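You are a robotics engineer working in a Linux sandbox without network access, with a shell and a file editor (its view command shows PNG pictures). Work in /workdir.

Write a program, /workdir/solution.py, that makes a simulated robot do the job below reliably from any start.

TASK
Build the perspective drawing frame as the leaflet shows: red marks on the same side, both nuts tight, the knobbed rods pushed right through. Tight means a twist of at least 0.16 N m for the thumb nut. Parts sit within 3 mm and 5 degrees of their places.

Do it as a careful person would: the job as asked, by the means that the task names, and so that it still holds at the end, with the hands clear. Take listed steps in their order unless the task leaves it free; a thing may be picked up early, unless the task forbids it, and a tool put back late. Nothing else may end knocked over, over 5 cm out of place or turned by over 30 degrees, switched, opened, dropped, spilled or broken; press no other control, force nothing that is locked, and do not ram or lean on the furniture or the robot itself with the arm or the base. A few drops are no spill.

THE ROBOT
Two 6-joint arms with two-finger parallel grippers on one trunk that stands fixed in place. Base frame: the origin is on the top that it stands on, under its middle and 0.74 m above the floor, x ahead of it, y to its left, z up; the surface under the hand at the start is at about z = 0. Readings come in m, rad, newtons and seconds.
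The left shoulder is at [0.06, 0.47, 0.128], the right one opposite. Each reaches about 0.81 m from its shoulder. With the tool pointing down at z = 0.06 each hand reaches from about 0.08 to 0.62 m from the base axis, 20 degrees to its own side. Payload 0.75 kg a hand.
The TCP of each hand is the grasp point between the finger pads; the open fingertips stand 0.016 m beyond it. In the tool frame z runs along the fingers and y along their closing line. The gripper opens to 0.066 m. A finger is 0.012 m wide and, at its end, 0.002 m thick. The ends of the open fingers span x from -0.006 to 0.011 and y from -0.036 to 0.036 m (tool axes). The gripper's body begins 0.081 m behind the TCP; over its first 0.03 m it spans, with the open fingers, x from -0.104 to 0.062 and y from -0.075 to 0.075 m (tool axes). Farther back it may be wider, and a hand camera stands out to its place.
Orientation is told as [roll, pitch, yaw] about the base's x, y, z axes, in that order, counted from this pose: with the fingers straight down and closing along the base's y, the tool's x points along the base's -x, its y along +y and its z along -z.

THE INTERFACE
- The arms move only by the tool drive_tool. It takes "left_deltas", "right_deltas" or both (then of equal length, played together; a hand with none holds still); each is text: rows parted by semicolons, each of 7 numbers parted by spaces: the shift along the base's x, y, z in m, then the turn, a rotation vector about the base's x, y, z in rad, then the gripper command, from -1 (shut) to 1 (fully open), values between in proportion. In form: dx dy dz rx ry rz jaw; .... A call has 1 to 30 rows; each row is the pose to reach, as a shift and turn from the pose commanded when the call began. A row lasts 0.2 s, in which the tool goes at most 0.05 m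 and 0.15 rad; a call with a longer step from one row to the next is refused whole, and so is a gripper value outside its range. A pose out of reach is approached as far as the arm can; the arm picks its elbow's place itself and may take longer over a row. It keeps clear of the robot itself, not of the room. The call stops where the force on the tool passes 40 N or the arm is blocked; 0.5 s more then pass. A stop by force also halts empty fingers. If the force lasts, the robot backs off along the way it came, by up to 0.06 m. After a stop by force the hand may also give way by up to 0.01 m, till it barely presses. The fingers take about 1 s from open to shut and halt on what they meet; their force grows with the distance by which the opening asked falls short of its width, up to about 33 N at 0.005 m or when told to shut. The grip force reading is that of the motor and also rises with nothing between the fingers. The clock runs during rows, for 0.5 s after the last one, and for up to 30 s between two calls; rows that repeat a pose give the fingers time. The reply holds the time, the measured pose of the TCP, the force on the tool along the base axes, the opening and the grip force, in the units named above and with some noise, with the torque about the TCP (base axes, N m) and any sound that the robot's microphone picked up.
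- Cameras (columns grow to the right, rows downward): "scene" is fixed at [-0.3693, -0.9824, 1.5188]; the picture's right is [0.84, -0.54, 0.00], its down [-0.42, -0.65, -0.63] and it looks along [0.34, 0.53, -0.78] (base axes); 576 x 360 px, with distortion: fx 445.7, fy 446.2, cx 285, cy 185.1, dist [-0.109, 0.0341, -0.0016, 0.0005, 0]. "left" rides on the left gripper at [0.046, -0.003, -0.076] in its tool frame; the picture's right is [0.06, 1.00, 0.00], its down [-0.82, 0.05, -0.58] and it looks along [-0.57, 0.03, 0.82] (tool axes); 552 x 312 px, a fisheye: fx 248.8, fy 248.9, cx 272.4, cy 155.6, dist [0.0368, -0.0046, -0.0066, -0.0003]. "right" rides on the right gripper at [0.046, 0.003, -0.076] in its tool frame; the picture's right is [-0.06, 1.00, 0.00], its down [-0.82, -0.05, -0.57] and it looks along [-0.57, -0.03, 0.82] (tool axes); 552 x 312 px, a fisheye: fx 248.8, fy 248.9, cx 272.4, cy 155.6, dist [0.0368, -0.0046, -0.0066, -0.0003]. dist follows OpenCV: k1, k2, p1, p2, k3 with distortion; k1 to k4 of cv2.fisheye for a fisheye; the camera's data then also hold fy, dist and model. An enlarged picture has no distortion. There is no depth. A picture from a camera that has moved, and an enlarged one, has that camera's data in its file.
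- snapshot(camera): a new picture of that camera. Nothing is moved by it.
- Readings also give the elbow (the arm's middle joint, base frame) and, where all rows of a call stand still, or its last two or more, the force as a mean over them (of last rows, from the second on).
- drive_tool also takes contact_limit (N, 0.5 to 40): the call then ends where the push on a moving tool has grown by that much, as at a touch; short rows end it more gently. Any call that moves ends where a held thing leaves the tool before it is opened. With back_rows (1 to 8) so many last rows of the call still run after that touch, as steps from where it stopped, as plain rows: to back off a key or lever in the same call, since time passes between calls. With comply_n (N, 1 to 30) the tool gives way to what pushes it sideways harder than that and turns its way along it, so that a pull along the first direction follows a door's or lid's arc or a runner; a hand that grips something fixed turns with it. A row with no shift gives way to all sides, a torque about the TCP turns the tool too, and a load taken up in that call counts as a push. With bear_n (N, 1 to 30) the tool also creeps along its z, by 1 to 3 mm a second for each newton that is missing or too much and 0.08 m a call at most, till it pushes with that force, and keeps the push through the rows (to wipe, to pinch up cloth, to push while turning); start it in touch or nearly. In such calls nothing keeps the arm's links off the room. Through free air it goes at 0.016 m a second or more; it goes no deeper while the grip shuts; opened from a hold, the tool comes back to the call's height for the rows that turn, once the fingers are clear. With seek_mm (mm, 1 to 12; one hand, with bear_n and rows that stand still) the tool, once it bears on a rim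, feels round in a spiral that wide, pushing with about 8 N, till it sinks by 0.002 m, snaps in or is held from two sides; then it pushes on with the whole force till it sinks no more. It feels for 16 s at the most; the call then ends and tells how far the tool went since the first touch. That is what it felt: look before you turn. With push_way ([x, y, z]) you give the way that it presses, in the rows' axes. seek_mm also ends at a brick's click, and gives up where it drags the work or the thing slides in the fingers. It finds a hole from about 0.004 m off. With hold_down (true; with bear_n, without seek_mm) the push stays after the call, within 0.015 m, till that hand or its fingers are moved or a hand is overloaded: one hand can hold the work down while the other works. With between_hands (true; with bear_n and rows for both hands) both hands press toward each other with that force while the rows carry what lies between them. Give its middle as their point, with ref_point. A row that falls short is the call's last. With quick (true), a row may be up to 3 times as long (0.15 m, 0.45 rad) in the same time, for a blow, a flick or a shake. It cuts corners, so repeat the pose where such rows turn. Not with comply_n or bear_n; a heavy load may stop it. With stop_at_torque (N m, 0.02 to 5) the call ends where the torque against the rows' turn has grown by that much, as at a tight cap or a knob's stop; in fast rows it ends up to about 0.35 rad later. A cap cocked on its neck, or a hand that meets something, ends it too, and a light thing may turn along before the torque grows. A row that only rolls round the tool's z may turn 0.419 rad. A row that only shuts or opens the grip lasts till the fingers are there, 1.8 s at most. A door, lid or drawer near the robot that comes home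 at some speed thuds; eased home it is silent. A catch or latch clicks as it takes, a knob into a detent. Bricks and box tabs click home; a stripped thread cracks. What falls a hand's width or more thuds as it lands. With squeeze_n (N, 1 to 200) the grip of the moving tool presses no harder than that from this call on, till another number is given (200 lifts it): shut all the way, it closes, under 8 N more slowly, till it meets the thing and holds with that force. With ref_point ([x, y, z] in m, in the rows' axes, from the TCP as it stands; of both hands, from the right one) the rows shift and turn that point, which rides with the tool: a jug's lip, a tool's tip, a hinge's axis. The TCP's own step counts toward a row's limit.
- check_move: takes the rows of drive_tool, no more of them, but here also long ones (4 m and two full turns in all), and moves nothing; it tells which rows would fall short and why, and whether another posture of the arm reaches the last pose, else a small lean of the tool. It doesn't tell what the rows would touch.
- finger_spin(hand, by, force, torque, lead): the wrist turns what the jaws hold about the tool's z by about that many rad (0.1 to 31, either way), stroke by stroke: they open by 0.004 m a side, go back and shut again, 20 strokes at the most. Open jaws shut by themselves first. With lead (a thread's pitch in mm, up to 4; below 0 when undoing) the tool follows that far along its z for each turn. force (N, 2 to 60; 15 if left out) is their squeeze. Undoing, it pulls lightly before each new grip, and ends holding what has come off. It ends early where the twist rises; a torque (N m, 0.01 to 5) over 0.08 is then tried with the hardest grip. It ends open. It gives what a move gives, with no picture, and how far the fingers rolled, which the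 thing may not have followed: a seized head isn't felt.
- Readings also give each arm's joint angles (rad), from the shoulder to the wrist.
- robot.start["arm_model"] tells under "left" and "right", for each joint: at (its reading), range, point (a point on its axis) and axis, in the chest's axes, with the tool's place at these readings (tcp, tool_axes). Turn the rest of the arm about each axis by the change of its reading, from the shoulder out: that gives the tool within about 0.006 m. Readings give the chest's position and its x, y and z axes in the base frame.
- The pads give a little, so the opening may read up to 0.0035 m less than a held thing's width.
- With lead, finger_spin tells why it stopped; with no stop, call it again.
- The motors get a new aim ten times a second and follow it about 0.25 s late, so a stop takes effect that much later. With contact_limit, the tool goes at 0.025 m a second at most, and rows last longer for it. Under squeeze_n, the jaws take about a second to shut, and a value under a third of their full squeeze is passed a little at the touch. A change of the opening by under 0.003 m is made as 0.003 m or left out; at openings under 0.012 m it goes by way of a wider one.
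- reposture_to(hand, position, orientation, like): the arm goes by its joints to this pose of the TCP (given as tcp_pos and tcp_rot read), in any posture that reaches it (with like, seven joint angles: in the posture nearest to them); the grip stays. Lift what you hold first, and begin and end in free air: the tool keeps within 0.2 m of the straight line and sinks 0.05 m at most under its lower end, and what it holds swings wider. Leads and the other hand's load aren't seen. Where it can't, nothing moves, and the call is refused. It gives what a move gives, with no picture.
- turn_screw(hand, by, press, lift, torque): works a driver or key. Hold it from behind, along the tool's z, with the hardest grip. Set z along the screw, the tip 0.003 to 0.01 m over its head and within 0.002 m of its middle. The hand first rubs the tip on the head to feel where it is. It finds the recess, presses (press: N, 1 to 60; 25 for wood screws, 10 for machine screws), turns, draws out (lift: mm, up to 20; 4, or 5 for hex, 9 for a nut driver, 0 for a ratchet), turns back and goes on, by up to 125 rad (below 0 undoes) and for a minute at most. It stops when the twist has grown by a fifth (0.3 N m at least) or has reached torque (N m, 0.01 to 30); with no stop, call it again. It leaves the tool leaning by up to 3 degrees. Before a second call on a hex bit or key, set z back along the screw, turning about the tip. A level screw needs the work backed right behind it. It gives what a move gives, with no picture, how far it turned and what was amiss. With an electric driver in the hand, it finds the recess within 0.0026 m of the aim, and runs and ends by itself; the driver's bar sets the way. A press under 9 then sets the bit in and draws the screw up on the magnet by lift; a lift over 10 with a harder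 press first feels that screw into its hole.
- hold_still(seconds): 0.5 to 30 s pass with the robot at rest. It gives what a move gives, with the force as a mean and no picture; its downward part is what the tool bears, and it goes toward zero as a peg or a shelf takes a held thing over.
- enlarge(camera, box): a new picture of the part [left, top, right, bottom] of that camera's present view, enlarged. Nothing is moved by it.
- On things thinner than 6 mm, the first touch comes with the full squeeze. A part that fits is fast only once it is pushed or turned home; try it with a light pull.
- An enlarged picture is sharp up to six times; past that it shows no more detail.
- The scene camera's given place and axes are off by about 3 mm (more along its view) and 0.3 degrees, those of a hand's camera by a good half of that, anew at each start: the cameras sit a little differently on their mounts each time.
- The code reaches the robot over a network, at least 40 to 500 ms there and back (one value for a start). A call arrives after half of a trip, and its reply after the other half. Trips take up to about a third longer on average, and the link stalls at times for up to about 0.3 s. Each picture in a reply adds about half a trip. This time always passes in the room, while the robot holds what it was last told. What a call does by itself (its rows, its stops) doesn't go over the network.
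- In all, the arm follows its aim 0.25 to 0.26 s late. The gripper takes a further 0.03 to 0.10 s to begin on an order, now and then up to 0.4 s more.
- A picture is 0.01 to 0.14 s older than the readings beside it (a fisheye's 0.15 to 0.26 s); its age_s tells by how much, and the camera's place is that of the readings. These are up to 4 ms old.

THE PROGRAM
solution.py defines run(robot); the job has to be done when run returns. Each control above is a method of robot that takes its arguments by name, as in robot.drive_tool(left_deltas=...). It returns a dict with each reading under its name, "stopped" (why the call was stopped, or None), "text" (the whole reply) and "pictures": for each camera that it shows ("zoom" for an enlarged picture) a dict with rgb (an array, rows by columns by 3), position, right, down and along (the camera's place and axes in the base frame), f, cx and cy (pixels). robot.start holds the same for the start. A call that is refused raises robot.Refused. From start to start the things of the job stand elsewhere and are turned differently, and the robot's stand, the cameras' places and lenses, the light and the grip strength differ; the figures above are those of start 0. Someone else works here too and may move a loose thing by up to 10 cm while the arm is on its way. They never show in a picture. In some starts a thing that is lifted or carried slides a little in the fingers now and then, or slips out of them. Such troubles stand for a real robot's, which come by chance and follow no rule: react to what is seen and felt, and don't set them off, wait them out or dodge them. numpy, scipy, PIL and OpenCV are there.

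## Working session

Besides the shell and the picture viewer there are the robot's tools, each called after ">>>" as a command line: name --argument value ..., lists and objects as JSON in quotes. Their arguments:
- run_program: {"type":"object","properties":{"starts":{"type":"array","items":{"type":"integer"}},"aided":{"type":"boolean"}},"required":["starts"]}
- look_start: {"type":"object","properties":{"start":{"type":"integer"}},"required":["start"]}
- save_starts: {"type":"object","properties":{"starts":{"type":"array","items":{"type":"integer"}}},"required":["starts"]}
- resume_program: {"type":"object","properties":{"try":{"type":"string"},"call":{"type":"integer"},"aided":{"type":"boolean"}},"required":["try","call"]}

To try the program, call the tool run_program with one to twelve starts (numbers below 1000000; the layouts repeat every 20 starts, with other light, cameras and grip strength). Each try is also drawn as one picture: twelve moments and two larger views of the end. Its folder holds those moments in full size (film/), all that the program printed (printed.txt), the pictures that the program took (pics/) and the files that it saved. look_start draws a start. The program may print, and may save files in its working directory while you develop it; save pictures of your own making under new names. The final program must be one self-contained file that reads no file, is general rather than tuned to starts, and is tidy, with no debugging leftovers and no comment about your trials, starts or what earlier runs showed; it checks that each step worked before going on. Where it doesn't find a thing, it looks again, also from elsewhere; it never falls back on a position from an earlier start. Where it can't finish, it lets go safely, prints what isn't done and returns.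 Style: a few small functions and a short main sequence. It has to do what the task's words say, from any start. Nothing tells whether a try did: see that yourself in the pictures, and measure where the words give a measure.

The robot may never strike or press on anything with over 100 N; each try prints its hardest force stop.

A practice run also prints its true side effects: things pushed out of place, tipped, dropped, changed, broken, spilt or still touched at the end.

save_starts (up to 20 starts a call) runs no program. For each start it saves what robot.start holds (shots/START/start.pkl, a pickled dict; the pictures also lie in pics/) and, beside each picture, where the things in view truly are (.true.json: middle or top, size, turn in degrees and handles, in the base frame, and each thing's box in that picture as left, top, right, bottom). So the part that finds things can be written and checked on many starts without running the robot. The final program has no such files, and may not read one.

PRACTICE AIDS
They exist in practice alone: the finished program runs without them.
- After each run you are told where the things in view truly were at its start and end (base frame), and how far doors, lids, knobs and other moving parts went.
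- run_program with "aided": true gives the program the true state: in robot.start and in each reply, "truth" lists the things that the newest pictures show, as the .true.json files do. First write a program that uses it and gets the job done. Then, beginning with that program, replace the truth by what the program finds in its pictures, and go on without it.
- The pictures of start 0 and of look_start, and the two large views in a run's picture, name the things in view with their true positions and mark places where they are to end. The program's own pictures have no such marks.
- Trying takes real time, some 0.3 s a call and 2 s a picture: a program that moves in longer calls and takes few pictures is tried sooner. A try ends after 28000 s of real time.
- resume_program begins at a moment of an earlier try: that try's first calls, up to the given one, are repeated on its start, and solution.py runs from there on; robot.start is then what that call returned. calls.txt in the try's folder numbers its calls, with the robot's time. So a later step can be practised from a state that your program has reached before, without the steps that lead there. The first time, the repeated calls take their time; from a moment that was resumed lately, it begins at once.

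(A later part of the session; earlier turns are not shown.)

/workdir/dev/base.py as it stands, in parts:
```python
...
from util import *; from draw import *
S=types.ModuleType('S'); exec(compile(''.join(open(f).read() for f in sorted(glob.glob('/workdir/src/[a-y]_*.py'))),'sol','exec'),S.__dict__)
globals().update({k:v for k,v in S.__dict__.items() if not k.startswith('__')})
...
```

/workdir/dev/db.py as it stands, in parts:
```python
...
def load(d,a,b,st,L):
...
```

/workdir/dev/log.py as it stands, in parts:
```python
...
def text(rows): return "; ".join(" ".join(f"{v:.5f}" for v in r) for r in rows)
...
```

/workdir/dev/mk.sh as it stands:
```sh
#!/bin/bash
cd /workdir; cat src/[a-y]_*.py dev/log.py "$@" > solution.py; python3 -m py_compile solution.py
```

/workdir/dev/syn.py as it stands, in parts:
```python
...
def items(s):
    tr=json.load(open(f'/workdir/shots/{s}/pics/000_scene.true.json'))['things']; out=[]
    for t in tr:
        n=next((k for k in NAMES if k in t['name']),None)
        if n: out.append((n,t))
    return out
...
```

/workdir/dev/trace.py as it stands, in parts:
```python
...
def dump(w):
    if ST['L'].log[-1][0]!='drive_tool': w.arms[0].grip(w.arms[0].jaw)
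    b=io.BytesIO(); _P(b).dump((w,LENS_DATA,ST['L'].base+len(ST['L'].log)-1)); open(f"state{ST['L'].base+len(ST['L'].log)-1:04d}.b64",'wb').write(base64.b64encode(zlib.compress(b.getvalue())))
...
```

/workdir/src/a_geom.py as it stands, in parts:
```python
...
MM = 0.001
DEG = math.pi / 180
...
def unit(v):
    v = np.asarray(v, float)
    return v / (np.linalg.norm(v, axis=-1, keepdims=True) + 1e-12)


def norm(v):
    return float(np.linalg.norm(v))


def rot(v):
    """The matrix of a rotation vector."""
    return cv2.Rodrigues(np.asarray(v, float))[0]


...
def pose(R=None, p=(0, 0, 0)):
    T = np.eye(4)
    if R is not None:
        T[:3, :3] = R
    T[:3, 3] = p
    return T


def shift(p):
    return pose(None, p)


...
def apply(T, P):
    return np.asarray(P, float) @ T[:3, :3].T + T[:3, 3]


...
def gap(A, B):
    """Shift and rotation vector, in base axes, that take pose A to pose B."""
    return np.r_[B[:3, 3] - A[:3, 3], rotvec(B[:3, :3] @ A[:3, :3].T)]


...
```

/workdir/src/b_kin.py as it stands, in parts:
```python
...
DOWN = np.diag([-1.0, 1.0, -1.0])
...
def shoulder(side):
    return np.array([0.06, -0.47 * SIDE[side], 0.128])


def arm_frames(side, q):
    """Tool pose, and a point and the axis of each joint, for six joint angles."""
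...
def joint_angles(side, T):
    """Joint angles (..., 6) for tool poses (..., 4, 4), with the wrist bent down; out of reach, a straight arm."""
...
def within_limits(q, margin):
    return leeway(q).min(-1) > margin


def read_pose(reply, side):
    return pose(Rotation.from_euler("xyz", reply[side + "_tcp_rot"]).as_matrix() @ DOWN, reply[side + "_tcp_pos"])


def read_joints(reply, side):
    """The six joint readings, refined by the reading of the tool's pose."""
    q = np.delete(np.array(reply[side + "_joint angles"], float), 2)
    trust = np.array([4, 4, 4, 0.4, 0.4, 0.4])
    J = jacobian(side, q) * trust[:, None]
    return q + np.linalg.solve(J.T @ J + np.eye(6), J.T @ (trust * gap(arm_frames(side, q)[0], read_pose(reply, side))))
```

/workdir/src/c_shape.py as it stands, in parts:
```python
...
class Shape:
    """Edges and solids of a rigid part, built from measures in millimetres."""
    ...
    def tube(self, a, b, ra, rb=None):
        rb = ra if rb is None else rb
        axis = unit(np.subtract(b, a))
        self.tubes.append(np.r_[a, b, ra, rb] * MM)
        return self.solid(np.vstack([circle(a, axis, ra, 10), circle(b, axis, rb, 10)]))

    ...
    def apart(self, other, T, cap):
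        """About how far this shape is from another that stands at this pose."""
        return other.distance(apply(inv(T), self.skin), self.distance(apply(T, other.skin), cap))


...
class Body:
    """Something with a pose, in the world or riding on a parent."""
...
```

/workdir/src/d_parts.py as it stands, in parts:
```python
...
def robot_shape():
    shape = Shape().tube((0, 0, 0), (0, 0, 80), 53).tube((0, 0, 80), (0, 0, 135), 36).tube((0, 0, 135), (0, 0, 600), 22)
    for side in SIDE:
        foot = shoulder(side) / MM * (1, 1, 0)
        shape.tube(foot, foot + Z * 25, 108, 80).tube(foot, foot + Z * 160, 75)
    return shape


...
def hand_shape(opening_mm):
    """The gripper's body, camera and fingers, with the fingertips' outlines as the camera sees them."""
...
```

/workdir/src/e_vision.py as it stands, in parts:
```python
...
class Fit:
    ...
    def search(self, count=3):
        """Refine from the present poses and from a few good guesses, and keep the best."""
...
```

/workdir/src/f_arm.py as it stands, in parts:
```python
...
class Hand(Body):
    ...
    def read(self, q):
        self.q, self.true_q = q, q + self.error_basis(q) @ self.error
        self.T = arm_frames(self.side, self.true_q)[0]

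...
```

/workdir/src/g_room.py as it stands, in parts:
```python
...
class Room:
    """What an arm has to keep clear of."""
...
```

```bash
cd /workdir; cat > dev/zone.py <<'EOF'

def main(L):
    rng=np.random.default_rng(1); out=[]
    side='right'; aim=read_pose(L.start,side)
    while len(out)<420:
        head=rng.uniform(-0.6,1.9); z=rng.choice([0.01,0.02,0.04,0.07,0.12,0.2]); 
        d=np.array([math.cos(head),math.sin(head),0]); foot=shoulder(side)*(1,1,0)
        a=rng.uniform(0,2*math.pi); lean=rng.choice([0,0,10,20,30,45,60,80])*DEG
        R=rot(np.array([math.cos(a),math.sin(a),0])*lean)@rot(Z*rng.uniform(-math.pi,math.pi))@DOWN
        rs=np.arange(0.33,0.04,-0.01)
        Ts=np.array([pose(R,foot+d*r+Z*z) for r in rs]); ok=within_limits(joint_angles(side,Ts),0.07)
        if not ok[0]: continue
        n=np.argmin(ok) if not ok.all() else len(ok)
        if n<5: continue
        q0=read_joints(L.start,side); q1=joint_angles(side,Ts[0])
        way=[arm_frames(side,q0+(q1-q0)*k/4)[0] for k in range(1,5)]
        rows=[gap(aim,T) for T in way+list(Ts[1:n])][:30]
        try: r=L.robot.check_move(right_deltas=text([np.r_[x,1] for x in rows]))
        except L.Refused as e: out.append((Ts[:n],'REF '+str(e))); continue
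        out.append((Ts[:n],r['text']))
    pickle.dump(out,open('zone.pkl','wb'))
    for o in out[:3]: print(o[1][:300])
EOF
dev/mk.sh dev/trace.py dev/zone.py
```

```text
(no output)
```

>>> run_program --starts '[0]' --aided true

```text
start 0: the program ran to its end; ended at 65 s after 420 calls; force stops 0; side effects: none; picture: runs/047_start0/film.png
truly, at the start (base frame, m): weighted base board middle [0.271, -0.028, 0.019], turned 1.0 degrees; drilled upright middle [0.37, 0.285, 0.09], turned -91.0 degrees; drilled upright middle [0.369, 0.22, 0.09], turned -91.0 degrees; plain grid rod middle [0.298, 0.289, 0.085], turned -91.0 degrees; plain grid rod middle [0.297, 0.244, 0.085], turned -91.0 degrees; plain grid rod middle [0.296, 0.199, 0.085], turned -91.0 degrees; sight post middle [0.213, 0.323, 0.031], turned -69.0 degrees; peep sight middle [0.297, 0.151, 0.043], turned -91.0 degrees; knobbed grid rod middle [0.34, -0.387, 0.02], turned 170.0 degrees; knobbed grid rod middle [0.389, -0.395, 0.02], turned 170.0 degrees; head rail middle [0.145, -0.246, 0.008], turned 132.0 degrees; thumb nut middle [0.443, -0.135, 0.009], turned 166.0 degrees; thumb nut middle [0.472, -0.278, 0.009], turned -139.0 degrees; drilled stand middle [0.334, 0.215, 0.015], turned -91.0 degrees; notched rest middle [0.365, -0.388, 0.012], turned -99.0 degrees; leaflet middle [0.622, -0.15, 0.133], turned -95.0 degrees
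truly, at the end (base frame, m): weighted base board middle [0.271, -0.028, 0.019], turned 1.0 degrees; drilled upright middle [0.37, 0.285, 0.09], turned -91.0 degrees; drilled upright middle [0.369, 0.22, 0.09], turned -91.0 degrees; plain grid rod middle [0.298, 0.289, 0.085], turned -91.0 degrees; plain grid rod middle [0.297, 0.244, 0.085], turned -91.0 degrees; plain grid rod middle [0.296, 0.199, 0.085], turned -91.0 degrees; sight post middle [0.213, 0.323, 0.031], turned -69.0 degrees; peep sight middle [0.297, 0.151, 0.043], turned -91.0 degrees; knobbed grid rod middle [0.34, -0.387, 0.02], turned 170.0 degrees; knobbed grid rod middle [0.389, -0.395, 0.02], turned 170.0 degrees; head rail middle [0.145, -0.246, 0.008], turned 132.0 degrees; thumb nut middle [0.443, -0.135, 0.009], turned 166.0 degrees; thumb nut middle [0.472, -0.278, 0.009], turned -139.0 degrees; drilled stand middle [0.334, 0.215, 0.015], turned -91.0 degrees; notched rest middle [0.365, -0.388, 0.012], turned -99.0 degrees; leaflet middle [0.622, -0.15, 0.133], turned -95.0 degrees
every row is in reach
every row is in reach
right hand would fall short: row 21, 22, 23, 24 (row 21: the arm would meet the robot's body; short by 0.005 m and 0.0 rad; no clear posture reaches the last pose from here)
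```

```bash
cd /workdir; cat src/c_shape.py | sed -n 1,200p | grep -n "def \|class " ; cat dev/base.py | head -20; cat > dev/zone2.py <<'EOF'
import pickle,re,sys
exec(''.join(open(f).read() for f in sorted(__import__('glob').glob('/workdir/src/[a-y]_*.py'))))
Zn=pickle.load(open('/workdir/runs/047_start0/zone.pkl','rb'))
room=Room('right',[Body('robot',robot_shape())]); hand=hand_shape(66)
import collections
print(collections.Counter(re.sub(r'[\d.]+|row [\d, ]+','',t)[:90] for _,t in Zn).most_common(8))
rows=[]
for Ts,t in Zn:
    m=re.search(r'row (\d+): the arm would meet the robot.s body; short by ([\d.]+)',t)
    if not m: continue
    k=int(m.group(1))-4
    if k<1: continue
    d=unit(Ts[0][:3,3]-Ts[1][:3,3]); T=shift(d*float(m.group(2)))@Ts[k]; q=joint_angles('right',T)
    c=room.shape.apart(hand,T,0.1); r=norm((T[:3,3]-shoulder('right'))[:2])
    F,P,_=arm_frames('right',q)
    rows.append((c*1e3,r*1e3,T[2,3]*1e3,*(T[:3,:3].T@d),q[0],q[1],q[2],q[4],norm((P[3]-shoulder('right'))[:2])*1e3,P[3][2]*1e3))
rows=np.array(sorted(rows,reverse=True)); np.set_printoptions(precision=2,suppress=True,linewidth=160); print(len(rows)); print(rows[::max(len(rows)//40,1)])
EOF
python3 dev/zone2.py
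```

```text
5:class Shape:
8:    def __init__(self):
11:    def solid(self, points):
22:    def add(self, other, T):
33:    def line(self, a, b, face, other=None, dark=(0, 0, 0)):
39:    def block(self, lo, hi):
42:    def box(self, lo, hi, skip=lambda mid: False):
54:    def outline(self, points, face, hole=False, walls=False):
64:    def slot(self, x, y, z, wide, deep):
68:    def ring(self, mid, face, radius, hole=False, walls=False):
71:    def tube(self, a, b, ra, rb=None):
77:    def edges(self, eye):
95:    def hides(self, eye, points, margin):
112:    def bounds(self):
115:    def distance(self, points, cap):
124:    def apart(self, other, T, cap):
129:def circle(mid, axis, radius, count, grow=1.0):
136:class Body:
141:    def __init__(self, name, shape=None, T=None, parent=None):
146:    def world(self):
149:    def chain(self):
152:    def attach(self, parent):
156:    def rates(self):
160:    def correct(self, change):
import sys,types,glob,time; sys.path.insert(0,'/workdir/dev')
from util import *; from draw import *
S=types.ModuleType('S'); exec(compile(''.join(open(f).read() for f in sorted(glob.glob('/workdir/src/[a-y]_*.py'))),'sol','exec'),S.__dict__)
globals().update({k:v for k,v in S.__dict__.items() if not k.startswith('__')})
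np.set_printoptions(precision=2,suppress=True,linewidth=200)
U=np.r_[[MM]*3,[DEG]*3]
def dims(D,keys,items,free,reaches=(8,6,4,3,2,2),prior=0.1):
    """items: (view, body, make_shape(D), others, setup); free: {body: cov}"""
    bodies=list(free); first=[b.T for b in bodies]; n=len(keys); N=n+6*len(bodies)
    for reach in reaches:
        H=np.zeros((N,N)); g=np.zeros(N); shares=[]
        for v,body,mk,others,setup in items:
            if setup: setup()
            sh=body.shape=mk(D); t=edge_points(v,body,others)
            if not len(t): continue
            pts,px,nrm,d=image_edges(v,body,t)
            off,w=nearest_edges(edge_strength(v,px,nrm,d,reach),0.7*reach); shares.append(((w>0)&(np.abs(off)<1.3)).mean()); w=w*t[:,9]/(1+(off/(0.6*reach))**2)**2
            eye=apply(inv(body.world),v.eye); L0=sh.edges(eye); a,b=L0[:,:3],L0[:,3:6]; u=b-a
            s=np.clip(((t[:,None,:3]-a)*u).sum(-1)/(u*u).sum(-1),0,1); dist=np.linalg.norm(a+s[...,None]*u-t[:,None,:3],axis=-1)+1e-3*(1-np.abs(t[:,3:6]@unit(u).T)); k=dist.argmin(1); s=s[np.arange(len(k)),k][:,None]
            J=np.zeros((len(k),N))
[("right hand would fall short: (: the arm would meet the robot's body; short by  m and  rad;", 265), ('every row is in reach', 117), ('right hand would fall short: (: joint  at its end ( is at the shoulder); short by  m and  ', 37), ("right hand would fall short: (: the arm can't take that pose from this posture; short by  ", 1)]
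260
[[ 36.93 148.    40.     0.44  -0.58  -0.68   1.03   0.14   2.34   1.45 286.68 181.21]
 [ 31.01 147.    70.     0.78  -0.6   -0.18   0.55   0.37   2.43   1.69 265.95 104.68]
 [ 29.11 159.    40.    -0.31   0.89  -0.34  -0.27  -0.17   2.5    1.16 227.28 227.66]
 [ 27.44 157.    40.    -0.39  -0.92  -0.09   0.89   0.19   2.51   1.4  244.75 139.85]
 [ 25.33 167.    10.    -0.98   0.18   0.     1.76  -0.31   2.72   0.74 167.   209.7 ]
 [ 24.27 154.    10.     0.84  -0.53  -0.12   0.69   0.32   2.5    1.31 247.03 109.85]
 [ 23.12 169.    20.    -0.83   0.56   0.     1.07  -0.34   2.69   0.79 169.   219.7 ]
 [ 22.46 131.    40.    -0.86  -0.11  -0.49   0.12  -0.11   2.51   1.27 229.79 212.95]
 [ 21.43 196.    10.    -0.94   0.16   0.29   1.06  -0.35   2.81   0.5  142.   197.66]
 [ 19.81 161.    20.    -0.81  -0.58  -0.06   1.23  -0.3    2.68   0.87 176.4  216.67]
 [ 19.09 164.    20.     0.02  -1.    -0.03   1.57  -0.24   2.67   0.92 183.3  207.66]
 [ 18.52 178.    20.    -0.83   0.56   0.06   0.11  -0.15   2.65   0.96 193.31 192.95]
 [ 17.82 172.    10.     0.32  -0.95   0.     0.03  -0.29   2.7    0.73 172.   209.7 ]
 [ 17.58 151.    40.    -0.42  -0.89  -0.2    1.36  -0.26   2.59   1.11 198.39 227.66]
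 [ 17.24 148.    20.    -0.44  -0.4   -0.8    0.46   0.39   2.24   1.55 315.13 119.85]
 [ 16.69 204.    40.    -0.54   0.68   0.5    1.77   0.44   2.64   1.42 199.17  74.68]
 [ 15.81 135.    40.    -0.89   0.28  -0.35   0.97  -0.15   2.55   1.23 216.56 212.95]
 [ 15.35 153.    10.    -0.26   0.81  -0.53   1.23   0.64   2.23   1.64 307.47  44.68]
 [ 14.77 170.    70.     0.25   0.95   0.2    0.91  -0.24   2.65   1.28 188.39 211.21]
 [ 14.22 176.    20.    -0.7   -0.67   0.23  -0.02  -0.41   2.8    0.69 139.58 207.66]
 [ 13.13 180.    40.    -0.06   0.99   0.14   0.66  -0.47   2.71   0.79 154.17 236.67]
 [ 11.97 140.    70.     0.83   0.53  -0.17   0.09  -0.47   2.59   1.2  174.18 266.67]
 [ 11.02 155.    10.     0.17  -0.97  -0.17   1.31  -0.22   2.65   0.88 189.1  206.67]
 [ 10.65 189.    20.     0.37  -0.92   0.16  -0.43  -0.37   2.73   0.63 157.81 216.67]
 [  9.66 181.    40.     0.68   0.72   0.17   1.67  -0.5    2.73   0.74 146.8  236.67]
 [  8.67 130.    20.    -0.94   0.19  -0.29   2.05   0.07   2.56   1.24 228.27 161.21]
 [  7.35 162.    70.    -0.36   0.93   0.     0.46  -0.53   2.61   1.06 162.   269.7 ]
 [  6.66 152.    70.    -0.6   -0.79  -0.14  -0.43  -0.44   2.57   1.17 180.32 266.67]
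 [  6.   161.    40.    -0.53   0.85   0.     1.37  -0.45   2.68   0.91 161.   239.7 ]
 [  4.66 155.    70.     0.39  -0.92  -0.03   0.12  -0.51   2.61   1.11 163.93 266.67]
 [  3.9  113.    70.    -0.63  -0.61  -0.48  -0.88  -0.1    2.5    1.5  233.57 211.21]
 [  1.93 158.    70.    -0.53   0.85   0.     1.02  -0.54   2.62   1.06 158.   269.7 ]
 [  0.96 176.    10.     0.73  -0.66   0.17   0.43  -0.4    2.8    0.57 141.36 206.67]
 [  0.   149.    70.     0.81  -0.59   0.    -0.41  -0.58   2.65   1.08 149.   269.7 ]
 [ -2.38 142.    70.     0.38   0.92  -0.1    1.07  -0.51   2.61   1.17 164.67 266.67]
 [ -6.81 115.   120.     0.02   1.     0.     1.93   0.1    2.56   1.81 227.51 154.68]
 [ -9.53 130.    70.    -0.92   0.4    0.     1.79  -0.67   2.69   1.12 130.   269.7 ]
 [-12.65 141.    40.     0.83  -0.53  -0.16   0.26  -0.39   2.65   1.04 173.25 236.67]
 [-16.68 218.    40.     0.57  -0.54   0.63   1.59   0.44   2.72   1.39 178.28  74.68]
 [-22.61  94.   120.    -0.58   0.81  -0.09  -0.82  -0.82   2.59   1.5  116.   316.67]
 [-25.28  95.   120.     0.07  -1.     0.    -0.04  -0.92   2.62   1.45  95.   319.7 ]
 [-25.57  94.   120.    -0.33   0.94   0.     0.73  -0.93   2.62   1.45  94.   319.7 ]
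 [-30.84 154.    10.     0.92   0.38   0.     1.66  -0.36   2.76   0.75 154.   209.7 ]
 [-34.74 179.    20.     0.77  -0.56   0.29   0.43  -0.31   2.8    0.8  146.56 192.95]]
```

```bash
cd /workdir; cat >> dev/zone2.py <<'EOF'
B=[];OK=[]
for Ts,t in Zn:
    m=re.search(r'row (\d+): the arm would meet the robot.s body; short by ([\d.]+)',t)
    if m and int(m.group(1))>4:
        k=int(m.group(1))-4; d=unit(Ts[0][:3,3]-Ts[1][:3,3]); B.append(shift(d*float(m.group(2)))@Ts[k]); OK+=list(Ts[:k])
    elif 'every' in t: OK+=list(Ts)
def above(T): return (hand.skin@T[2,:3]).min()+T[2,3]>-0.01
B=[T for T in B if above(T)]; OK=[T for T in OK if above(T)][::5]
foot=shoulder('right')/MM*(1,1,0)
for R,H,R2 in ((75,160,75),(90,130,75),(95,130,75),(100,130,75),(100,110,75),(105,110,75),(100,150,75),(100,90,75),(108,100,75)):
    s=Shape().tube(foot,foot+Z*H,R).tube(foot,foot+Z*160,R2).tube(foot, foot + Z * 25, 108, 80)
    c=np.array([s.apart(hand,T,0.1) for T in B])*1e3; o=np.array([s.apart(hand,T,0.1) for T in OK])*1e3
    print(R,H,'boundary >2:',(c>2).sum(),'>6:',(c>6).sum(),'>12:',(c>12).sum(),'of',len(c),'max',c.max().round(),'lost',(o<2).mean().round(3))
EOF
python3 dev/zone2.py | tail -9; cat dev/p1.py dev/sy.sh; cat src/j_board.py | grep -n "set_aside" ; sed -n 1,200p src/h_world.py
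```

```text
75 160 boundary >2: 148 >6: 132 >12: 99 of 214 max 37.0 lost 0.042
90 130 boundary >2: 116 >6: 75 >12: 43 of 214 max 29.0 lost 0.057
95 130 boundary >2: 83 >6: 58 >12: 31 of 214 max 26.0 lost 0.069
100 130 boundary >2: 60 >6: 43 >12: 18 of 214 max 22.0 lost 0.076
100 110 boundary >2: 79 >6: 49 >12: 22 of 214 max 22.0 lost 0.065
105 110 boundary >2: 51 >6: 34 >12: 8 of 214 max 17.0 lost 0.077
100 150 boundary >2: 55 >6: 39 >12: 18 of 214 max 22.0 lost 0.092
100 90 boundary >2: 112 >6: 78 >12: 28 of 214 max 21.0 lost 0.047
108 100 boundary >2: 50 >6: 25 >12: 3 of 214 max 16.0 lost 0.07
from tw import *
import traceback
S.DROOP[:]=0; S.dead_band=lambda s,q:np.zeros(6); S.STIFFNESS[:]=1e9
S.World.confirm=lambda *a:None
S.Fitting.off=0; S.note=S.f1=S.d6=lambda *a:None
S.Screwing.finish=lambda f:(setattr(f,'height',0),f.leave(S.BACK)); S.Screwing.peck=S.Fitting.peck; S.look_at_held=lambda *a:True; S.Fitting.look=lambda *a:True; S.World.fit=lambda *a:type('F',(),dict(share=1,seen=100)); S.persist=lambda w,a,*k:a(w,*k)
f0=S.fetch; out=[]
def tilt(h): return round(math.copysign(angle(h.pose[:3,2],-Z),-h.pose[2,0])/DEG)
def fetch(W,part,c):
    W.robot.width=c.hold.width-0.002; out.append(f'{part.name[:3]}:{c.arm.side[0]}{tilt(c.hold)}/{c.cost:.1f}'); f0(W,part,c)
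S.fetch=fetch
p0=S.put_down
def put_down(W,arm,goal): out.append(f'>({goal[0,3]*1e3:.0f},{goal[1,3]*1e3:.0f},{goal[2,3]*1e3:.0f})'); p0(W,arm,goal)
S.put_down=put_down
r0=Mock.reply
def reply(s):
    r=r0(s)
    for k in SIDE:
        if r[k+'_opening']<1e-4: r[k+'_opening']=getattr(s,'width') if 'width' in s.__dict__ else 0
    return r
Mock.reply=reply
for s in map(int,sys.argv[1:]):
    W=true_world(s); out.clear(); t0=time.time()
    try:
        S.bring_board(W); b=W.named('board')[0].T; out.append(f'B({b[0,3]*1e3:.0f},{b[1,3]*1e3:.0f},{yaw_of(b)/DEG:.0f}) {time.time()-t0:.0f}s'); S.build(W); S.true_up(W); S.withdraw(W)
    except S.Trouble as e: out.append('TROUBLE '+str(e))
    except Exception: traceback.print_exc()
    print(s,' '.join(out),f'| {time.time()-t0:.0f}s sim {W.robot.time:.0f}',flush=True)
#!/bin/bash
cat "$@" | grep -c "| " ; cat "$@" | grep "TROUBLE\|Error\|MOCK" | sed 's/\/[0-9.]*//g' | cut -c1-260
174:        if easy < cost - 3 and any(set_aside(world, part, swept) for part in loose):
178:    return bool(strokes) or any(set_aside(world, part, [Body("frame", FRAME, parent=board)]) for part in loose)


# ---------------------------------------------------------------- finding things and getting about

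# Stations above the table: x, y (mirrored for the right arm), and the hand's yaw and tilt in degrees.
SURVEY = ((0.12, 0.25, 70, 0), (0.20, 0.10, 30, 0), (0.38, 0.20, 10, 10), (0.42, 0.40, 0, 5), (0.22, 0.45, 0, -5))
SECOND_SURVEY = ((0.15, 0.33, 110, 0), (0.27, 0.14, 70, 10), (0.40, 0.28, -30, 12), (0.36, 0.50, 50, 0),
                 (0.30, 0.33, -40, 0))
PARK, HIGH = (0.20, 0.42, 0, 0), 0.29
SIGHT_LINE = rot(-Y * 18 * DEG) @ Z
FROM_ABOVE = [(-0.2, 0, 1), (-0.6, 0, 1), (-0.4, 0.5, 1), (-0.4, -0.5, 1), (0.2, 0.4, 1), (0.2, -0.4, 1)]
FACING_THE_ROBOT = (-120 * DEG, -60 * DEG)
ON_TOP, LEANING = spread((6, 6, 0), (0, 0, 4)), spread((6, 6, 10), (9, 9, 4))
SLACK = {"upright": spread((0.5, 0.5, 0.3), (0.3, 0.3, 1)), "rod": spread((0.5, 0.5, 0.3), (2.5, 2.5, 0)),
         "peep sight": spread((0.7, 0.7, 0.3), (2, 2, 2)), "knobbed rod": spread((0.4, 0.7, 3), (0.3, 0.1, 0))}


def overhead(side, x, y, yaw, tilt):
    """The hand's pose at a station."""
    return pose(rot(Z * SIDE[side] * yaw * DEG) @ rot(-Y * tilt * DEG) @ DOWN, (x, -SIDE[side] * y, HIGH))


def in_axes(T, cov):
    """A pose covariance given about some frame, in the axes of a body that stands at T in that frame."""
    R = T[:3, :3].T
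    carry = np.block([[R, R @ np.cross(np.eye(3), T[:3, 3]).T], [np.zeros((3, 3)), R]])
    return carry @ cov @ carry.T


class Thing(Body):
    """A thing on the table. A part knows its seat once it is built in, and its origin and destination once gripped."""

    def __init__(self, name, T=None, parent=None):
        self.kind = KINDS[name]
        super().__init__(name, self.kind.shape, T, parent)
        self.seat, self.origin, self.destination = None, None, None

    @property
    def built(self):
        return self.seat is not None

    def yaws(self, rest):
        """The range of turns on the table that covers all the ways in which it can look."""
        if self.name == "leaflet":
            return FACING_THE_ROBOT
        return 0, 2 * math.pi / (len(self.kind.twins) if rest[2, 2] > 0.9 else 1)

    @property
    def middle(self):
        return apply(self.world, self.shape.skin.mean(0))

    def surroundings(self, reach):
        """The area of the table that it may have got to, with its middle no farther off than this."""
        reach += norm(self.shape.skin.mean(0))
        return self.middle[:2] - reach, self.middle[:2] + reach


class World:
    """The arms, and what is known of the things before them."""

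    def __init__(self, robot):
        self.robot, self.belief, self.things, self.in_work = robot, Belief(), [], None
        self.arms = [Arm(robot, side, self.belief) for side in SIDE]
        self.trunk = Body("robot", robot_shape())

    def named(self, name):
        return [thing for thing in self.things if thing.name == name]

    def other(self, arm):
        return self.arms[arm is self.arms[0]]

    def obstacles(self, without=None):
        return [self.trunk] + [thing for thing in self.things if without not in thing.chain()]

    def travel(self, arm, T):
        """Take the hand to a pose along a free way."""
        tool = merged([arm.hand] + [arm.held] * bool(arm.held), inv(arm.hand.T))
        tool.add(hand_shape(round(arm.jaw / MM)), np.eye(4))
        room = Room(arm.side, self.obstacles(arm.held) + [self.other(arm).hand])
        ends = arm.hand.true_q, arm.joints_for(T)
        path = room.route(tool, *ends, 0.15) or room.route(tool, *ends, 0.02)
        if not path:
            raise Trouble(f"the {arm.side} arm finds no free way")
        rows = []
        for a, b in zip(path, path[1:]):
            count = int(max(sweep(a, b) / 0.03, np.abs(b - a).max() / 0.13)) + 1
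            rows += [a + (b - a) * share for share in np.r_[np.arange(1, count), count - 0.3, count] / count]
        arm.go(rows)

    def park(self, arm):
        T = overhead(arm.side, *PARK)
        if norm(gap(arm.hand.T, T)[:3]) > 0.03:
            self.travel(arm, T)

    def fit(self, view, body, least=0.6):
        view.recall()
        return self.belief.fit(view, body, self.things + [view.camera.parent], least)

    def nudged(self, thing, mm):
        """Allow for the thing having been nudged sideways by about this much."""
        self.belief.loosen(thing, in_axes(pose(thing.T[:3, :3]), spread((mm, mm, 0), (0, 0, 0.4 * mm))))

    def confirm(self, arm, thing, point, half_angle):
        """Correct the poses of a thing and of what it stands in; it has to be found."""
        view, chain = arm.picture(point, half_angle), thing.chain()[::-1]
        for mm, loose in ((1, 0), (4, 1)):
            for body in chain[:-1] or chain:
                self.nudged(body, mm)
            self.belief.loosen(thing, spread(3, 2) * loose * bool(thing.parent))
            if [self.fit(view, body).share for body in chain][-1] >= 0.6:
                return
        raise Trouble(f"the {thing.name} is not where it was")

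    def now(self):
        """Set the models of the hands back to the present, after work on older pictures."""
        for arm in self.arms:
            arm.update(arm.reply)

    def survey(self, stations):
        """Pictures of the whole table from both hands."""
        views = []
        for arm in self.arms:
            self.park(self.other(arm))
            arm.jaw = OPEN
            for station in stations:
                self.travel(arm, overhead(arm.side, *station))
                views.append(arm.picture(apply(arm.hand.T, 0.3 * Z), 0.6))
                self.fit(views[-1], arm.hand, 0.7)
                if station is stations[1]:
                    views += [arm.picture((0.55, 0, 0.1), 0.7), arm.picture((0.5, 0, 0), 0.4)]
        return views

    def look_from(self, point, sides, distance, half_angle):
        """A picture of the point from one of these sides, by whichever hand gets there with ease."""
        turns = [(side, swing(SIGHT_LINE, -side) @ rot(SIGHT_LINE * roll * DEG))
                 for side in unit(sides) for roll in range(0, 360, 15)]
        poses = np.array([pose(R, point + side * distance - R @ LENS) for side, R in turns])
        options = [(cost, arm, T) for arm in self.arms
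                   for cost, T in zip(strain(arm.side, poses), poses) if cost < np.inf]
        for _, arm, T in sorted(options, key=lambda option: option[0]):
            if Room(arm.side, self.obstacles()).clearance(hand_shape(66), arm.joints_for(T)) >= ROOMY:
                self.park(self.other(arm))
                arm.jaw = OPEN
                self.travel(arm, T)
                return arm.picture(point, half_angle)
        raise Trouble("no place is found to look from")

    def look_round(self, point):
        """Pictures of the place round a point from several sides, each set right by the large things in it."""
        views = []
        for side in FROM_ABOVE:
            with contextlib.suppress(Trouble):
                views.append(self.look_from(point, [side], 0.33, 0.6))
                for thing in self.things:
                    if not thing.kind.holds:
                        self.fit(views[-1], thing, 0.7)
        return views

    def take_in(self, thing, views):
        """Correct the pose of a thing from all the pictures."""
        for view in views:
            self.fit(view, thing, 0.7)
        self.now()


class Search:
    """Looks for a thing, with all that it carries, in a set of pictures."""

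    def __init__(self, world, thing, views, load=(), area=TABLE):
        self.world, self.thing, self.views, self.area = world, thing, views, area
        self.known = [other for other in world.things if thing not in other.chain()]
        family = [thing, *load] + [other for other in world.things if thing in other.chain()[1:]]
        self.shape, self.taken = merged(family, inv(thing.world)), merged(self.known + [world.trunk])
        self.middle, self.colour = thing.shape.skin.mean(0), COLOURS.get(thing.name)

    def own_terms(self, T, doubt):
        """A covariance about the middle of the thing, along the table's axes, in the thing's own terms."""
        return in_axes(pose(T[:3, :3]) @ shift(-self.middle), doubt)

    def support(self, view, T, doubt=ON_TOP):
        """How well a picture bears out that the thing stands about there, and the pose that fits it best."""
        view.recall()
        model, cov = Body("model", self.shape, T), self.own_terms(T, doubt) + spread(1, 0.5)
        fit = Fit(view, model, [model], cov, self.known + [view.camera.parent]).search()
        like = sample(likeness(view, self.colour, 3), fit.pixels[None]).mean() if fit.seen else 0
        self.world.now()
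        return fit.seen * (fit.share * min(0.5 + like, 1) - 0.65), model.T

    def sightings(self, rests):
        """Views and poses worth a closer fit: first the best of each picture, then the second best, and so on."""
        seen = []
        for view in self.views:
            view.recall()
            covers = merged(self.known + [view.camera.parent])
            spots = []
            for rest in rests:
                spots += sightings(view, self.shape, self.colour, rest, covers, self.area, self.thing.yaws(rest))
            seen += [(rank, -score, view, T) for rank, (score, T) in enumerate(sorted(spots, key=lambda s: -s[0]))]
        return [(view, T) for _, _, view, T in sorted(seen, key=lambda s: s[:2])]
```

```bash
cd /workdir; cat > dev/zone3.py <<'EOF'
exec(open('/workdir/dev/zone2.py').read().split('for R,H,R2 in')[0].replace('print(','(lambda *a:0)('))
res=[]
for R0,R1,H,R2 in itertools.product((100,110,120),(105,112,120),(80,100,115),(60,75)):
    s=Shape().tube(foot,foot+Z*H,R0,R1).tube(foot+Z*H,foot+Z*160,R1,R2)
    c=np.array([s.apart(hand,T,0.1) for T in B])*1e3; o=np.array([s.apart(hand,T,0.1) for T in OK[::2]])*1e3
    res.append(((c>2).sum()+400*(o<2).mean(),R0,R1,H,R2,(c>2).sum(),(c>6).sum(),(c>12).sum(),c.max().round(),(o<2).mean().round(3)))
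for r in sorted(res)[:10]: print(*r)
EOF
python3 dev/zone3.py; sed -n 150,180p src/j_board.py; ls /tmp/*.out /tmp/p1* 2>/dev/null | head
```

```text
44.30321592649311 120 120 80 60 10 2 1 19.0 0.086
46.36600306278714 120 120 80 75 9 1 1 16.0 0.093
46.6906584992343 110 120 80 60 13 3 1 19.0 0.084
48.75344563552833 110 120 80 75 12 2 1 16.0 0.092
48.915773353751916 120 112 100 60 14 4 1 19.0 0.087
50.3292496171516 120 120 100 60 5 2 1 19.0 0.113
52.14088820826952 120 112 100 75 16 4 1 16.0 0.09
52.77947932618683 120 120 100 75 5 1 1 16.0 0.119
53.04134762633997 120 112 115 60 12 4 1 19.0 0.103
53.6906584992343 100 120 80 60 20 7 1 19.0 0.084
    world.confirm(arm, board, apply(board.T, spot[:3, 3]), 0.7)
    arm.settle(board.T @ clear, Z * 0.012)
    arm.glide(board.T @ hand, 0.005)
    boards = board.T @ inv(flat(*stroke.track[0])) @ board_poses(stroke.track)
    boards = [boards[0]] * 6 + [moved(A, gap(A, B) * k / 5) for A, B in zip(boards, boards[1:]) for k in range(1, 6)]
    arm.follow([arm.joints_for(T @ hand) for T in boards],
               [np.r_[sliding_force(T, spot) * min(k / 6, 1), 0, 0, 0] for k, T in enumerate(boards, 1)])
    board.T = min(boards, key=lambda T: norm(gap(T @ hand, arm.hand.T)[:2]))
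    world.belief.loosen(board, ON_TOP * 2)
    arm.relax()
    arm.glide(shift(-STAND_OFF * (board.T @ spot)[:3, 0]) @ arm.hand.T)
    arm.rise(arm.hand.T[2, 3] + BACK)
    world.confirm(arm, board, apply(board.T, spot[:3, 3]), 0.7)


def move_board(world):
    """Make a stroke toward the work pose, or set aside a part that is in the way; tells whether there was a need."""
    board = world.named("board")[0]
    loose = [thing for thing in world.things if thing.kind.holds and thing.parent is None]
    cost, strokes = plan_strokes(board, world.obstacles(board))
    if cost > 3:
        easy, unhindered = plan_strokes(board, [body for body in world.obstacles(board) if body not in loose])
        swept = [Body("board", board.shape, flat(*state)) for stroke in unhindered for state in stroke.track[1:]]
        swept += [Body("frame", FRAME, parent=last) for last in swept[-1:]]
        if easy < cost - 3 and any(set_aside(world, part, swept) for part in loose):
            return True
    if strokes:
        push_board(world, board, strokes[0])
    return bool(strokes) or any(set_aside(world, part, [Body("frame", FRAME, parent=board)]) for part in loose)
/tmp/p1a.txt
/tmp/p1b.txt
```

```bash
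cd /workdir; cat > dev/nt.py <<'EOF'
import pickle,sys,glob,re,numpy as np
from scipy.spatial.transform import Rotation as R
d=glob.glob(f'/workdir/runs/{sys.argv[1]}*')[0]; L=pickle.load(open(d+'/log.pkl','rb'))
for k in range(int(sys.argv[2]),int(sys.argv[3])):
    n,kw,r=L[k]
    if n!='drive_tool': continue
    s='left' if 'left_deltas' in kw else 'right'; rows=[[float(v) for v in x.split()] for x in kw[s+'_deltas'].split(';')]
    z=R.from_euler('xyz',r[s+'_tcp_rot']).apply([0,0,-1]); 
    nut=[t for t in r.get('truth') or [] if 'nut' in t['name']]; nut=min(nut,key=lambda t:np.linalg.norm(np.array(t['centre'])-r[s+'_tcp_pos'])) if nut else None
    print(k,s[0],f"by {np.dot(rows[-1][3:6],z):+.2f} jaw {rows[-1][6]:+.1f} q6 {r[s+'_joint angles'][6]:+.3f} tw {-z@r[s+'_torque']:+.3f} op {r[s+'_opening']*1e3:.1f} gf {r[s+'_grasp_force']:.0f} F {r[s+'_force']}",{a:b for a,b in kw.items() if 'deltas' not in a} or '',(r['stopped'] or '')[:20],f"nut {nut['yaw']:.0f} z{nut['centre'][2]*1e3:.1f}" if nut else '')
EOF
python3 dev/nt.py 046_start410 318 343; echo; python3 dev/nt.py 046_start410 416 468; sed -n 200,260p src/h_world.py | grep -n taken
```

```text
318 r by -0.00 jaw +0.2 q6 +2.793 tw -0.038 op 39.7 gf 0 F [-4.0, -6.7, -3.0]   nut 16 z182.0
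319 r by -5.59 jaw +0.5 q6 -2.794 tw -0.102 op 49.6 gf 0 F [-2.0, -0.8, -0.6]   nut 16 z182.0
321 r by +0.01 jaw +0.5 q6 -2.794 tw +0.051 op 49.6 gf 0 F [4.7, 6.3, 2.4]   nut 16 z182.0
322 r by +0.00 jaw -1.0 q6 -2.794 tw +0.018 op 21.6 gf 12 F [3.5, 5.1, -0.3] {'squeeze_n': 12}  nut 20 z182.0
323 r by +0.00 jaw -1.0 q6 -2.794 tw +0.060 op 21.6 gf 12 F [3.1, 4.6, 2.2]   nut 20 z182.0
324 r by +5.59 jaw -1.0 q6 +2.059 tw -0.097 op 21.8 gf 12 F [-2.1, -2.0, 1.1] {'stop_at_torque': 0.05} stopped in row 21 (r nut 106 z182.0
326 r by -0.00 jaw -1.0 q6 +2.058 tw -0.056 op 21.8 gf 12 F [-1.2, -0.9, -0.1]   nut 106 z182.0
327 r by +0.00 jaw +0.2 q6 +2.058 tw +0.001 op 39.7 gf 0 F [-2.1, -2.4, -1.9]   nut 105 z181.0
328 r by -0.00 jaw +0.2 q6 +2.058 tw +0.041 op 39.7 gf 0 F [-3.7, -6.6, -3.6]   nut 105 z181.0
329 r by -3.14 jaw +0.5 q6 -1.077 tw -0.044 op 49.8 gf 0 F [-0.7, -0.5, 1.2]   nut 105 z181.0
331 r by +0.01 jaw +0.5 q6 -1.084 tw +0.079 op 49.8 gf 0 F [4.6, 7.2, 1.4]   nut 105 z181.0
332 r by +0.00 jaw -1.0 q6 -1.084 tw +0.023 op 21.4 gf 21 F [3.6, 5.2, 0.5] {'squeeze_n': 200}  nut 104 z182.0
333 r by +0.00 jaw -1.0 q6 -1.084 tw +0.053 op 21.4 gf 21 F [1.7, 2.5, 0.8]   nut 104 z182.0
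334 r by +0.03 jaw -1.0 q6 -1.059 tw +0.203 op 21.4 gf 21 F [1.8, 3.4, 1.4]   nut 103 z182.0
335 r by +0.03 jaw -1.0 q6 -1.026 tw +0.238 op 21.4 gf 21 F [2.2, 1.4, 0.9]   nut 101 z182.0
336 r by +0.03 jaw -1.0 q6 -0.986 tw +0.306 op 21.4 gf 21 F [0.8, 0.1, -0.5]   nut 99 z182.0
337 r by +0.03 jaw -1.0 q6 -0.955 tw +0.279 op 21.4 gf 21 F [-0.6, -2.5, -0.4]   nut 98 z182.0
338 r by +0.03 jaw -1.0 q6 -0.923 tw +0.319 op 21.4 gf 21 F [4.3, 3.5, 2.1]   nut 97 z182.0
339 r by +0.03 jaw -1.0 q6 -0.890 tw +0.289 op 21.6 gf 21 F [-0.6, -2.2, 0.6]   nut 96 z182.0
340 r by +0.03 jaw -1.0 q6 -0.853 tw +0.299 op 21.8 gf 21 F [3.2, 2.4, 3.5]   nut 96 z182.0
341 r by +0.03 jaw -1.0 q6 -0.817 tw +0.292 op 21.9 gf 21 F [-0.3, -1.8, 0.0]   nut 95 z182.0
342 r by -0.01 jaw -1.0 q6 -0.813 tw +0.077 op 21.9 gf 21 F [-1.0, -2.3, -0.5]   nut 95 z182.0

416 l by -0.00 jaw +0.2 q6 -2.796 tw -0.010 op 39.7 gf 0 F [-1.1, 2.2, -2.9]   nut -104 z182.0
417 l by -5.59 jaw +0.5 q6 +2.787 tw -0.071 op 49.6 gf 0 F [1.3, -1.4, 0.2]   nut -104 z182.0
419 l by +0.01 jaw +0.5 q6 +2.780 tw -0.040 op 49.6 gf 0 F [0.6, -0.1, 2.3]   nut -104 z182.0
420 l by -0.00 jaw +0.5 q6 +2.782 tw -0.058 op 49.6 gf 0 F [0.5, -0.6, 2.8]   nut -104 z182.0
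421 l by +0.00 jaw -1.0 q6 +2.787 tw -0.061 op 21.8 gf 13 F [0.0, 0.6, 1.8] {'squeeze_n': 12}  nut -104 z182.0
422 l by -0.00 jaw -1.0 q6 +2.787 tw -0.061 op 21.8 gf 12 F [1.6, -2.5, 4.7]   nut -104 z182.0
423 l by +5.59 jaw -1.0 q6 -1.806 tw -0.150 op 21.8 gf 12 F [2.3, -1.2, 1.9] {'stop_at_torque': 0.05} stopped in row 20 (l nut -4 z182.0
425 l by -0.00 jaw -1.0 q6 -1.803 tw +0.077 op 21.8 gf 12 F [0.7, -1.7, -0.2]   nut -4 z182.0
426 l by +0.00 jaw +0.2 q6 -1.803 tw -0.024 op 39.7 gf 0 F [1.0, -1.6, 0.3]   nut -4 z182.0
427 l by -0.00 jaw +0.2 q6 -1.803 tw -0.010 op 39.7 gf 0 F [-3.3, 2.9, -2.6]   nut -4 z182.0
428 l by -3.14 jaw +0.5 q6 +1.332 tw -0.093 op 49.8 gf 0 F [-1.1, 0.5, -1.4]   nut -4 z182.0
430 l by +0.01 jaw +0.5 q6 +1.337 tw +0.001 op 49.8 gf 0 F [0.8, 0.5, 2.1]   nut -4 z182.0
431 l by +0.00 jaw -1.0 q6 +1.339 tw -0.017 op 21.4 gf 21 F [-0.6, 2.0, 3.4] {'squeeze_n': 200}  nut -4 z182.0
432 l by -0.00 jaw -1.0 q6 +1.339 tw -0.011 op 21.4 gf 21 F [2.4, -1.6, 7.3]   nut -4 z182.0
433 l by +0.03 jaw -1.0 q6 +1.312 tw +0.160 op 21.4 gf 22 F [0.2, -1.1, 4.0]   nut -4 z182.0
434 l by +0.03 jaw -1.0 q6 +1.281 tw +0.206 op 21.4 gf 21 F [0.8, -0.1, 4.3]   nut -6 z182.0
435 l by +0.03 jaw -1.0 q6 +1.246 tw +0.191 op 21.4 gf 21 F [0.4, -0.6, 5.8]   nut -7 z182.0
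436 l by +0.03 jaw -1.0 q6 +1.213 tw +0.229 op 21.4 gf 21 F [-0.1, -0.9, 3.8]   nut -8 z182.0
437 l by +0.03 jaw -1.0 q6 +1.176 tw +0.228 op 21.4 gf 21 F [0.7, -1.8, 7.5]   nut -9 z182.0
438 l by +0.03 jaw -1.0 q6 +1.145 tw +0.231 op 21.4 gf 21 F [-1.7, 0.6, 3.9]   nut -11 z182.0
439 l by +0.03 jaw -1.0 q6 +1.112 tw +0.258 op 21.4 gf 21 F [0.0, 0.1, 3.2]   nut -13 z182.0
440 l by +0.03 jaw -1.0 q6 +1.072 tw +0.290 op 21.4 gf 21 F [-0.4, -0.3, 3.7]   nut -15 z182.0
441 l by +0.03 jaw -1.0 q6 +1.037 tw +0.294 op 21.6 gf 21 F [-0.1, -0.2, 5.3]   nut -15 z182.0
442 l by +0.03 jaw -1.0 q6 +1.007 tw +0.240 op 21.8 gf 21 F [-0.9, 0.1, 4.0]   nut -16 z182.0
443 l by +0.03 jaw -1.0 q6 +0.967 tw +0.222 op 21.9 gf 21 F [1.0, -0.3, 5.9]   nut -16 z182.0
444 l by -0.01 jaw -1.0 q6 +0.965 tw +0.091 op 21.9 gf 21 F [-0.3, 0.2, 2.2]   nut -16 z182.0
445 l by +0.00 jaw +0.2 q6 +0.965 tw -0.021 op 39.8 gf 0 F [-0.4, -0.3, 0.5]   nut -16 z182.0
446 l by -0.00 jaw +0.2 q6 +0.965 tw -0.018 op 39.8 gf 0 F [0.1, 0.9, -2.6]   nut -16 z182.0
447 l by -1.83 jaw +0.5 q6 +2.787 tw -0.029 op 49.9 gf 0 F [0.1, -0.1, -2.0]   nut -16 z182.0
449 l by +0.01 jaw +0.5 q6 +2.786 tw -0.070 op 49.9 gf 0 F [0.3, 1.3, 1.9]   nut -16 z182.0
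450 l by +0.00 jaw +0.5 q6 +2.786 tw -0.061 op 49.9 gf 0 F [1.2, 0.1, 2.4]   nut -16 z182.0
451 l by +0.00 jaw -1.0 q6 +2.786 tw -0.033 op 22.1 gf 13 F [-0.9, 2.8, 0.3] {'squeeze_n': 12}  nut -16 z182.0
452 l by -0.00 jaw -1.0 q6 +2.786 tw -0.010 op 21.9 gf 12 F [2.2, -1.6, 5.7]   nut -16 z182.0
453 l by +5.59 jaw -1.0 q6 +2.641 tw -0.110 op 21.9 gf 11 F [2.5, -1.9, 0.7] {'stop_at_torque': 0.05} stopped in row 3 (le nut -16 z182.0
455 l by -0.00 jaw -1.0 q6 +2.644 tw +0.087 op 21.8 gf 13 F [0.6, -0.3, -1.1]   nut -16 z182.0
456 l by +0.00 jaw +0.2 q6 +2.644 tw -0.013 op 39.7 gf 0 F [0.7, -2.4, 0.5]   nut -16 z182.0
457 l by -0.00 jaw +0.2 q6 +2.644 tw -0.009 op 39.7 gf 0 F [0.7, 0.1, -2.8]   nut -16 z182.0
458 l by +0.00 jaw +0.5 q6 +2.644 tw +0.011 op 49.8 gf 0 F [-0.6, 1.3, -2.5]   nut -16 z182.0
460 l by +0.00 jaw +0.5 q6 +2.644 tw -0.041 op 49.8 gf 0 F [0.5, -0.9, 2.7]   nut -16 z182.0
461 l by +0.00 jaw -1.0 q6 +2.644 tw -0.010 op 21.4 gf 21 F [1.6, 0.0, 5.6] {'squeeze_n': 200}  nut -16 z182.0
462 l by -0.00 jaw -1.0 q6 +2.644 tw +0.039 op 21.4 gf 21 F [2.0, -1.8, 7.1]   nut -16 z182.0
463 l by +0.03 jaw -1.0 q6 +2.621 tw +0.227 op 21.4 gf 21 F [3.7, -2.4, 8.4]   nut -16 z182.0
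464 l by +0.03 jaw -1.0 q6 +2.587 tw +0.249 op 21.4 gf 21 F [-0.5, 0.3, 2.2]   nut -17 z182.0
465 l by +0.03 jaw -1.0 q6 +2.559 tw +0.228 op 21.6 gf 21 F [1.7, -2.3, 4.3]   nut -17 z181.0
466 l by +0.03 jaw -1.0 q6 +2.520 tw +0.288 op 21.8 gf 21 F [1.1, -1.4, 2.2]   nut -18 z181.0
467 l by +0.03 jaw -1.0 q6 +2.489 tw +0.269 op 21.9 gf 21 F [2.9, -4.3, 6.3]   nut -18 z181.0
23:        return self.taken.distance(apply(T, [self.middle]), 0.01) > 0 and self.taken.distance(core, 0) > -0.004
42:                 if not self.taken.hides(middle + 0.3 * unit(side), middle + [0.008 * Z], 0.005)]
```

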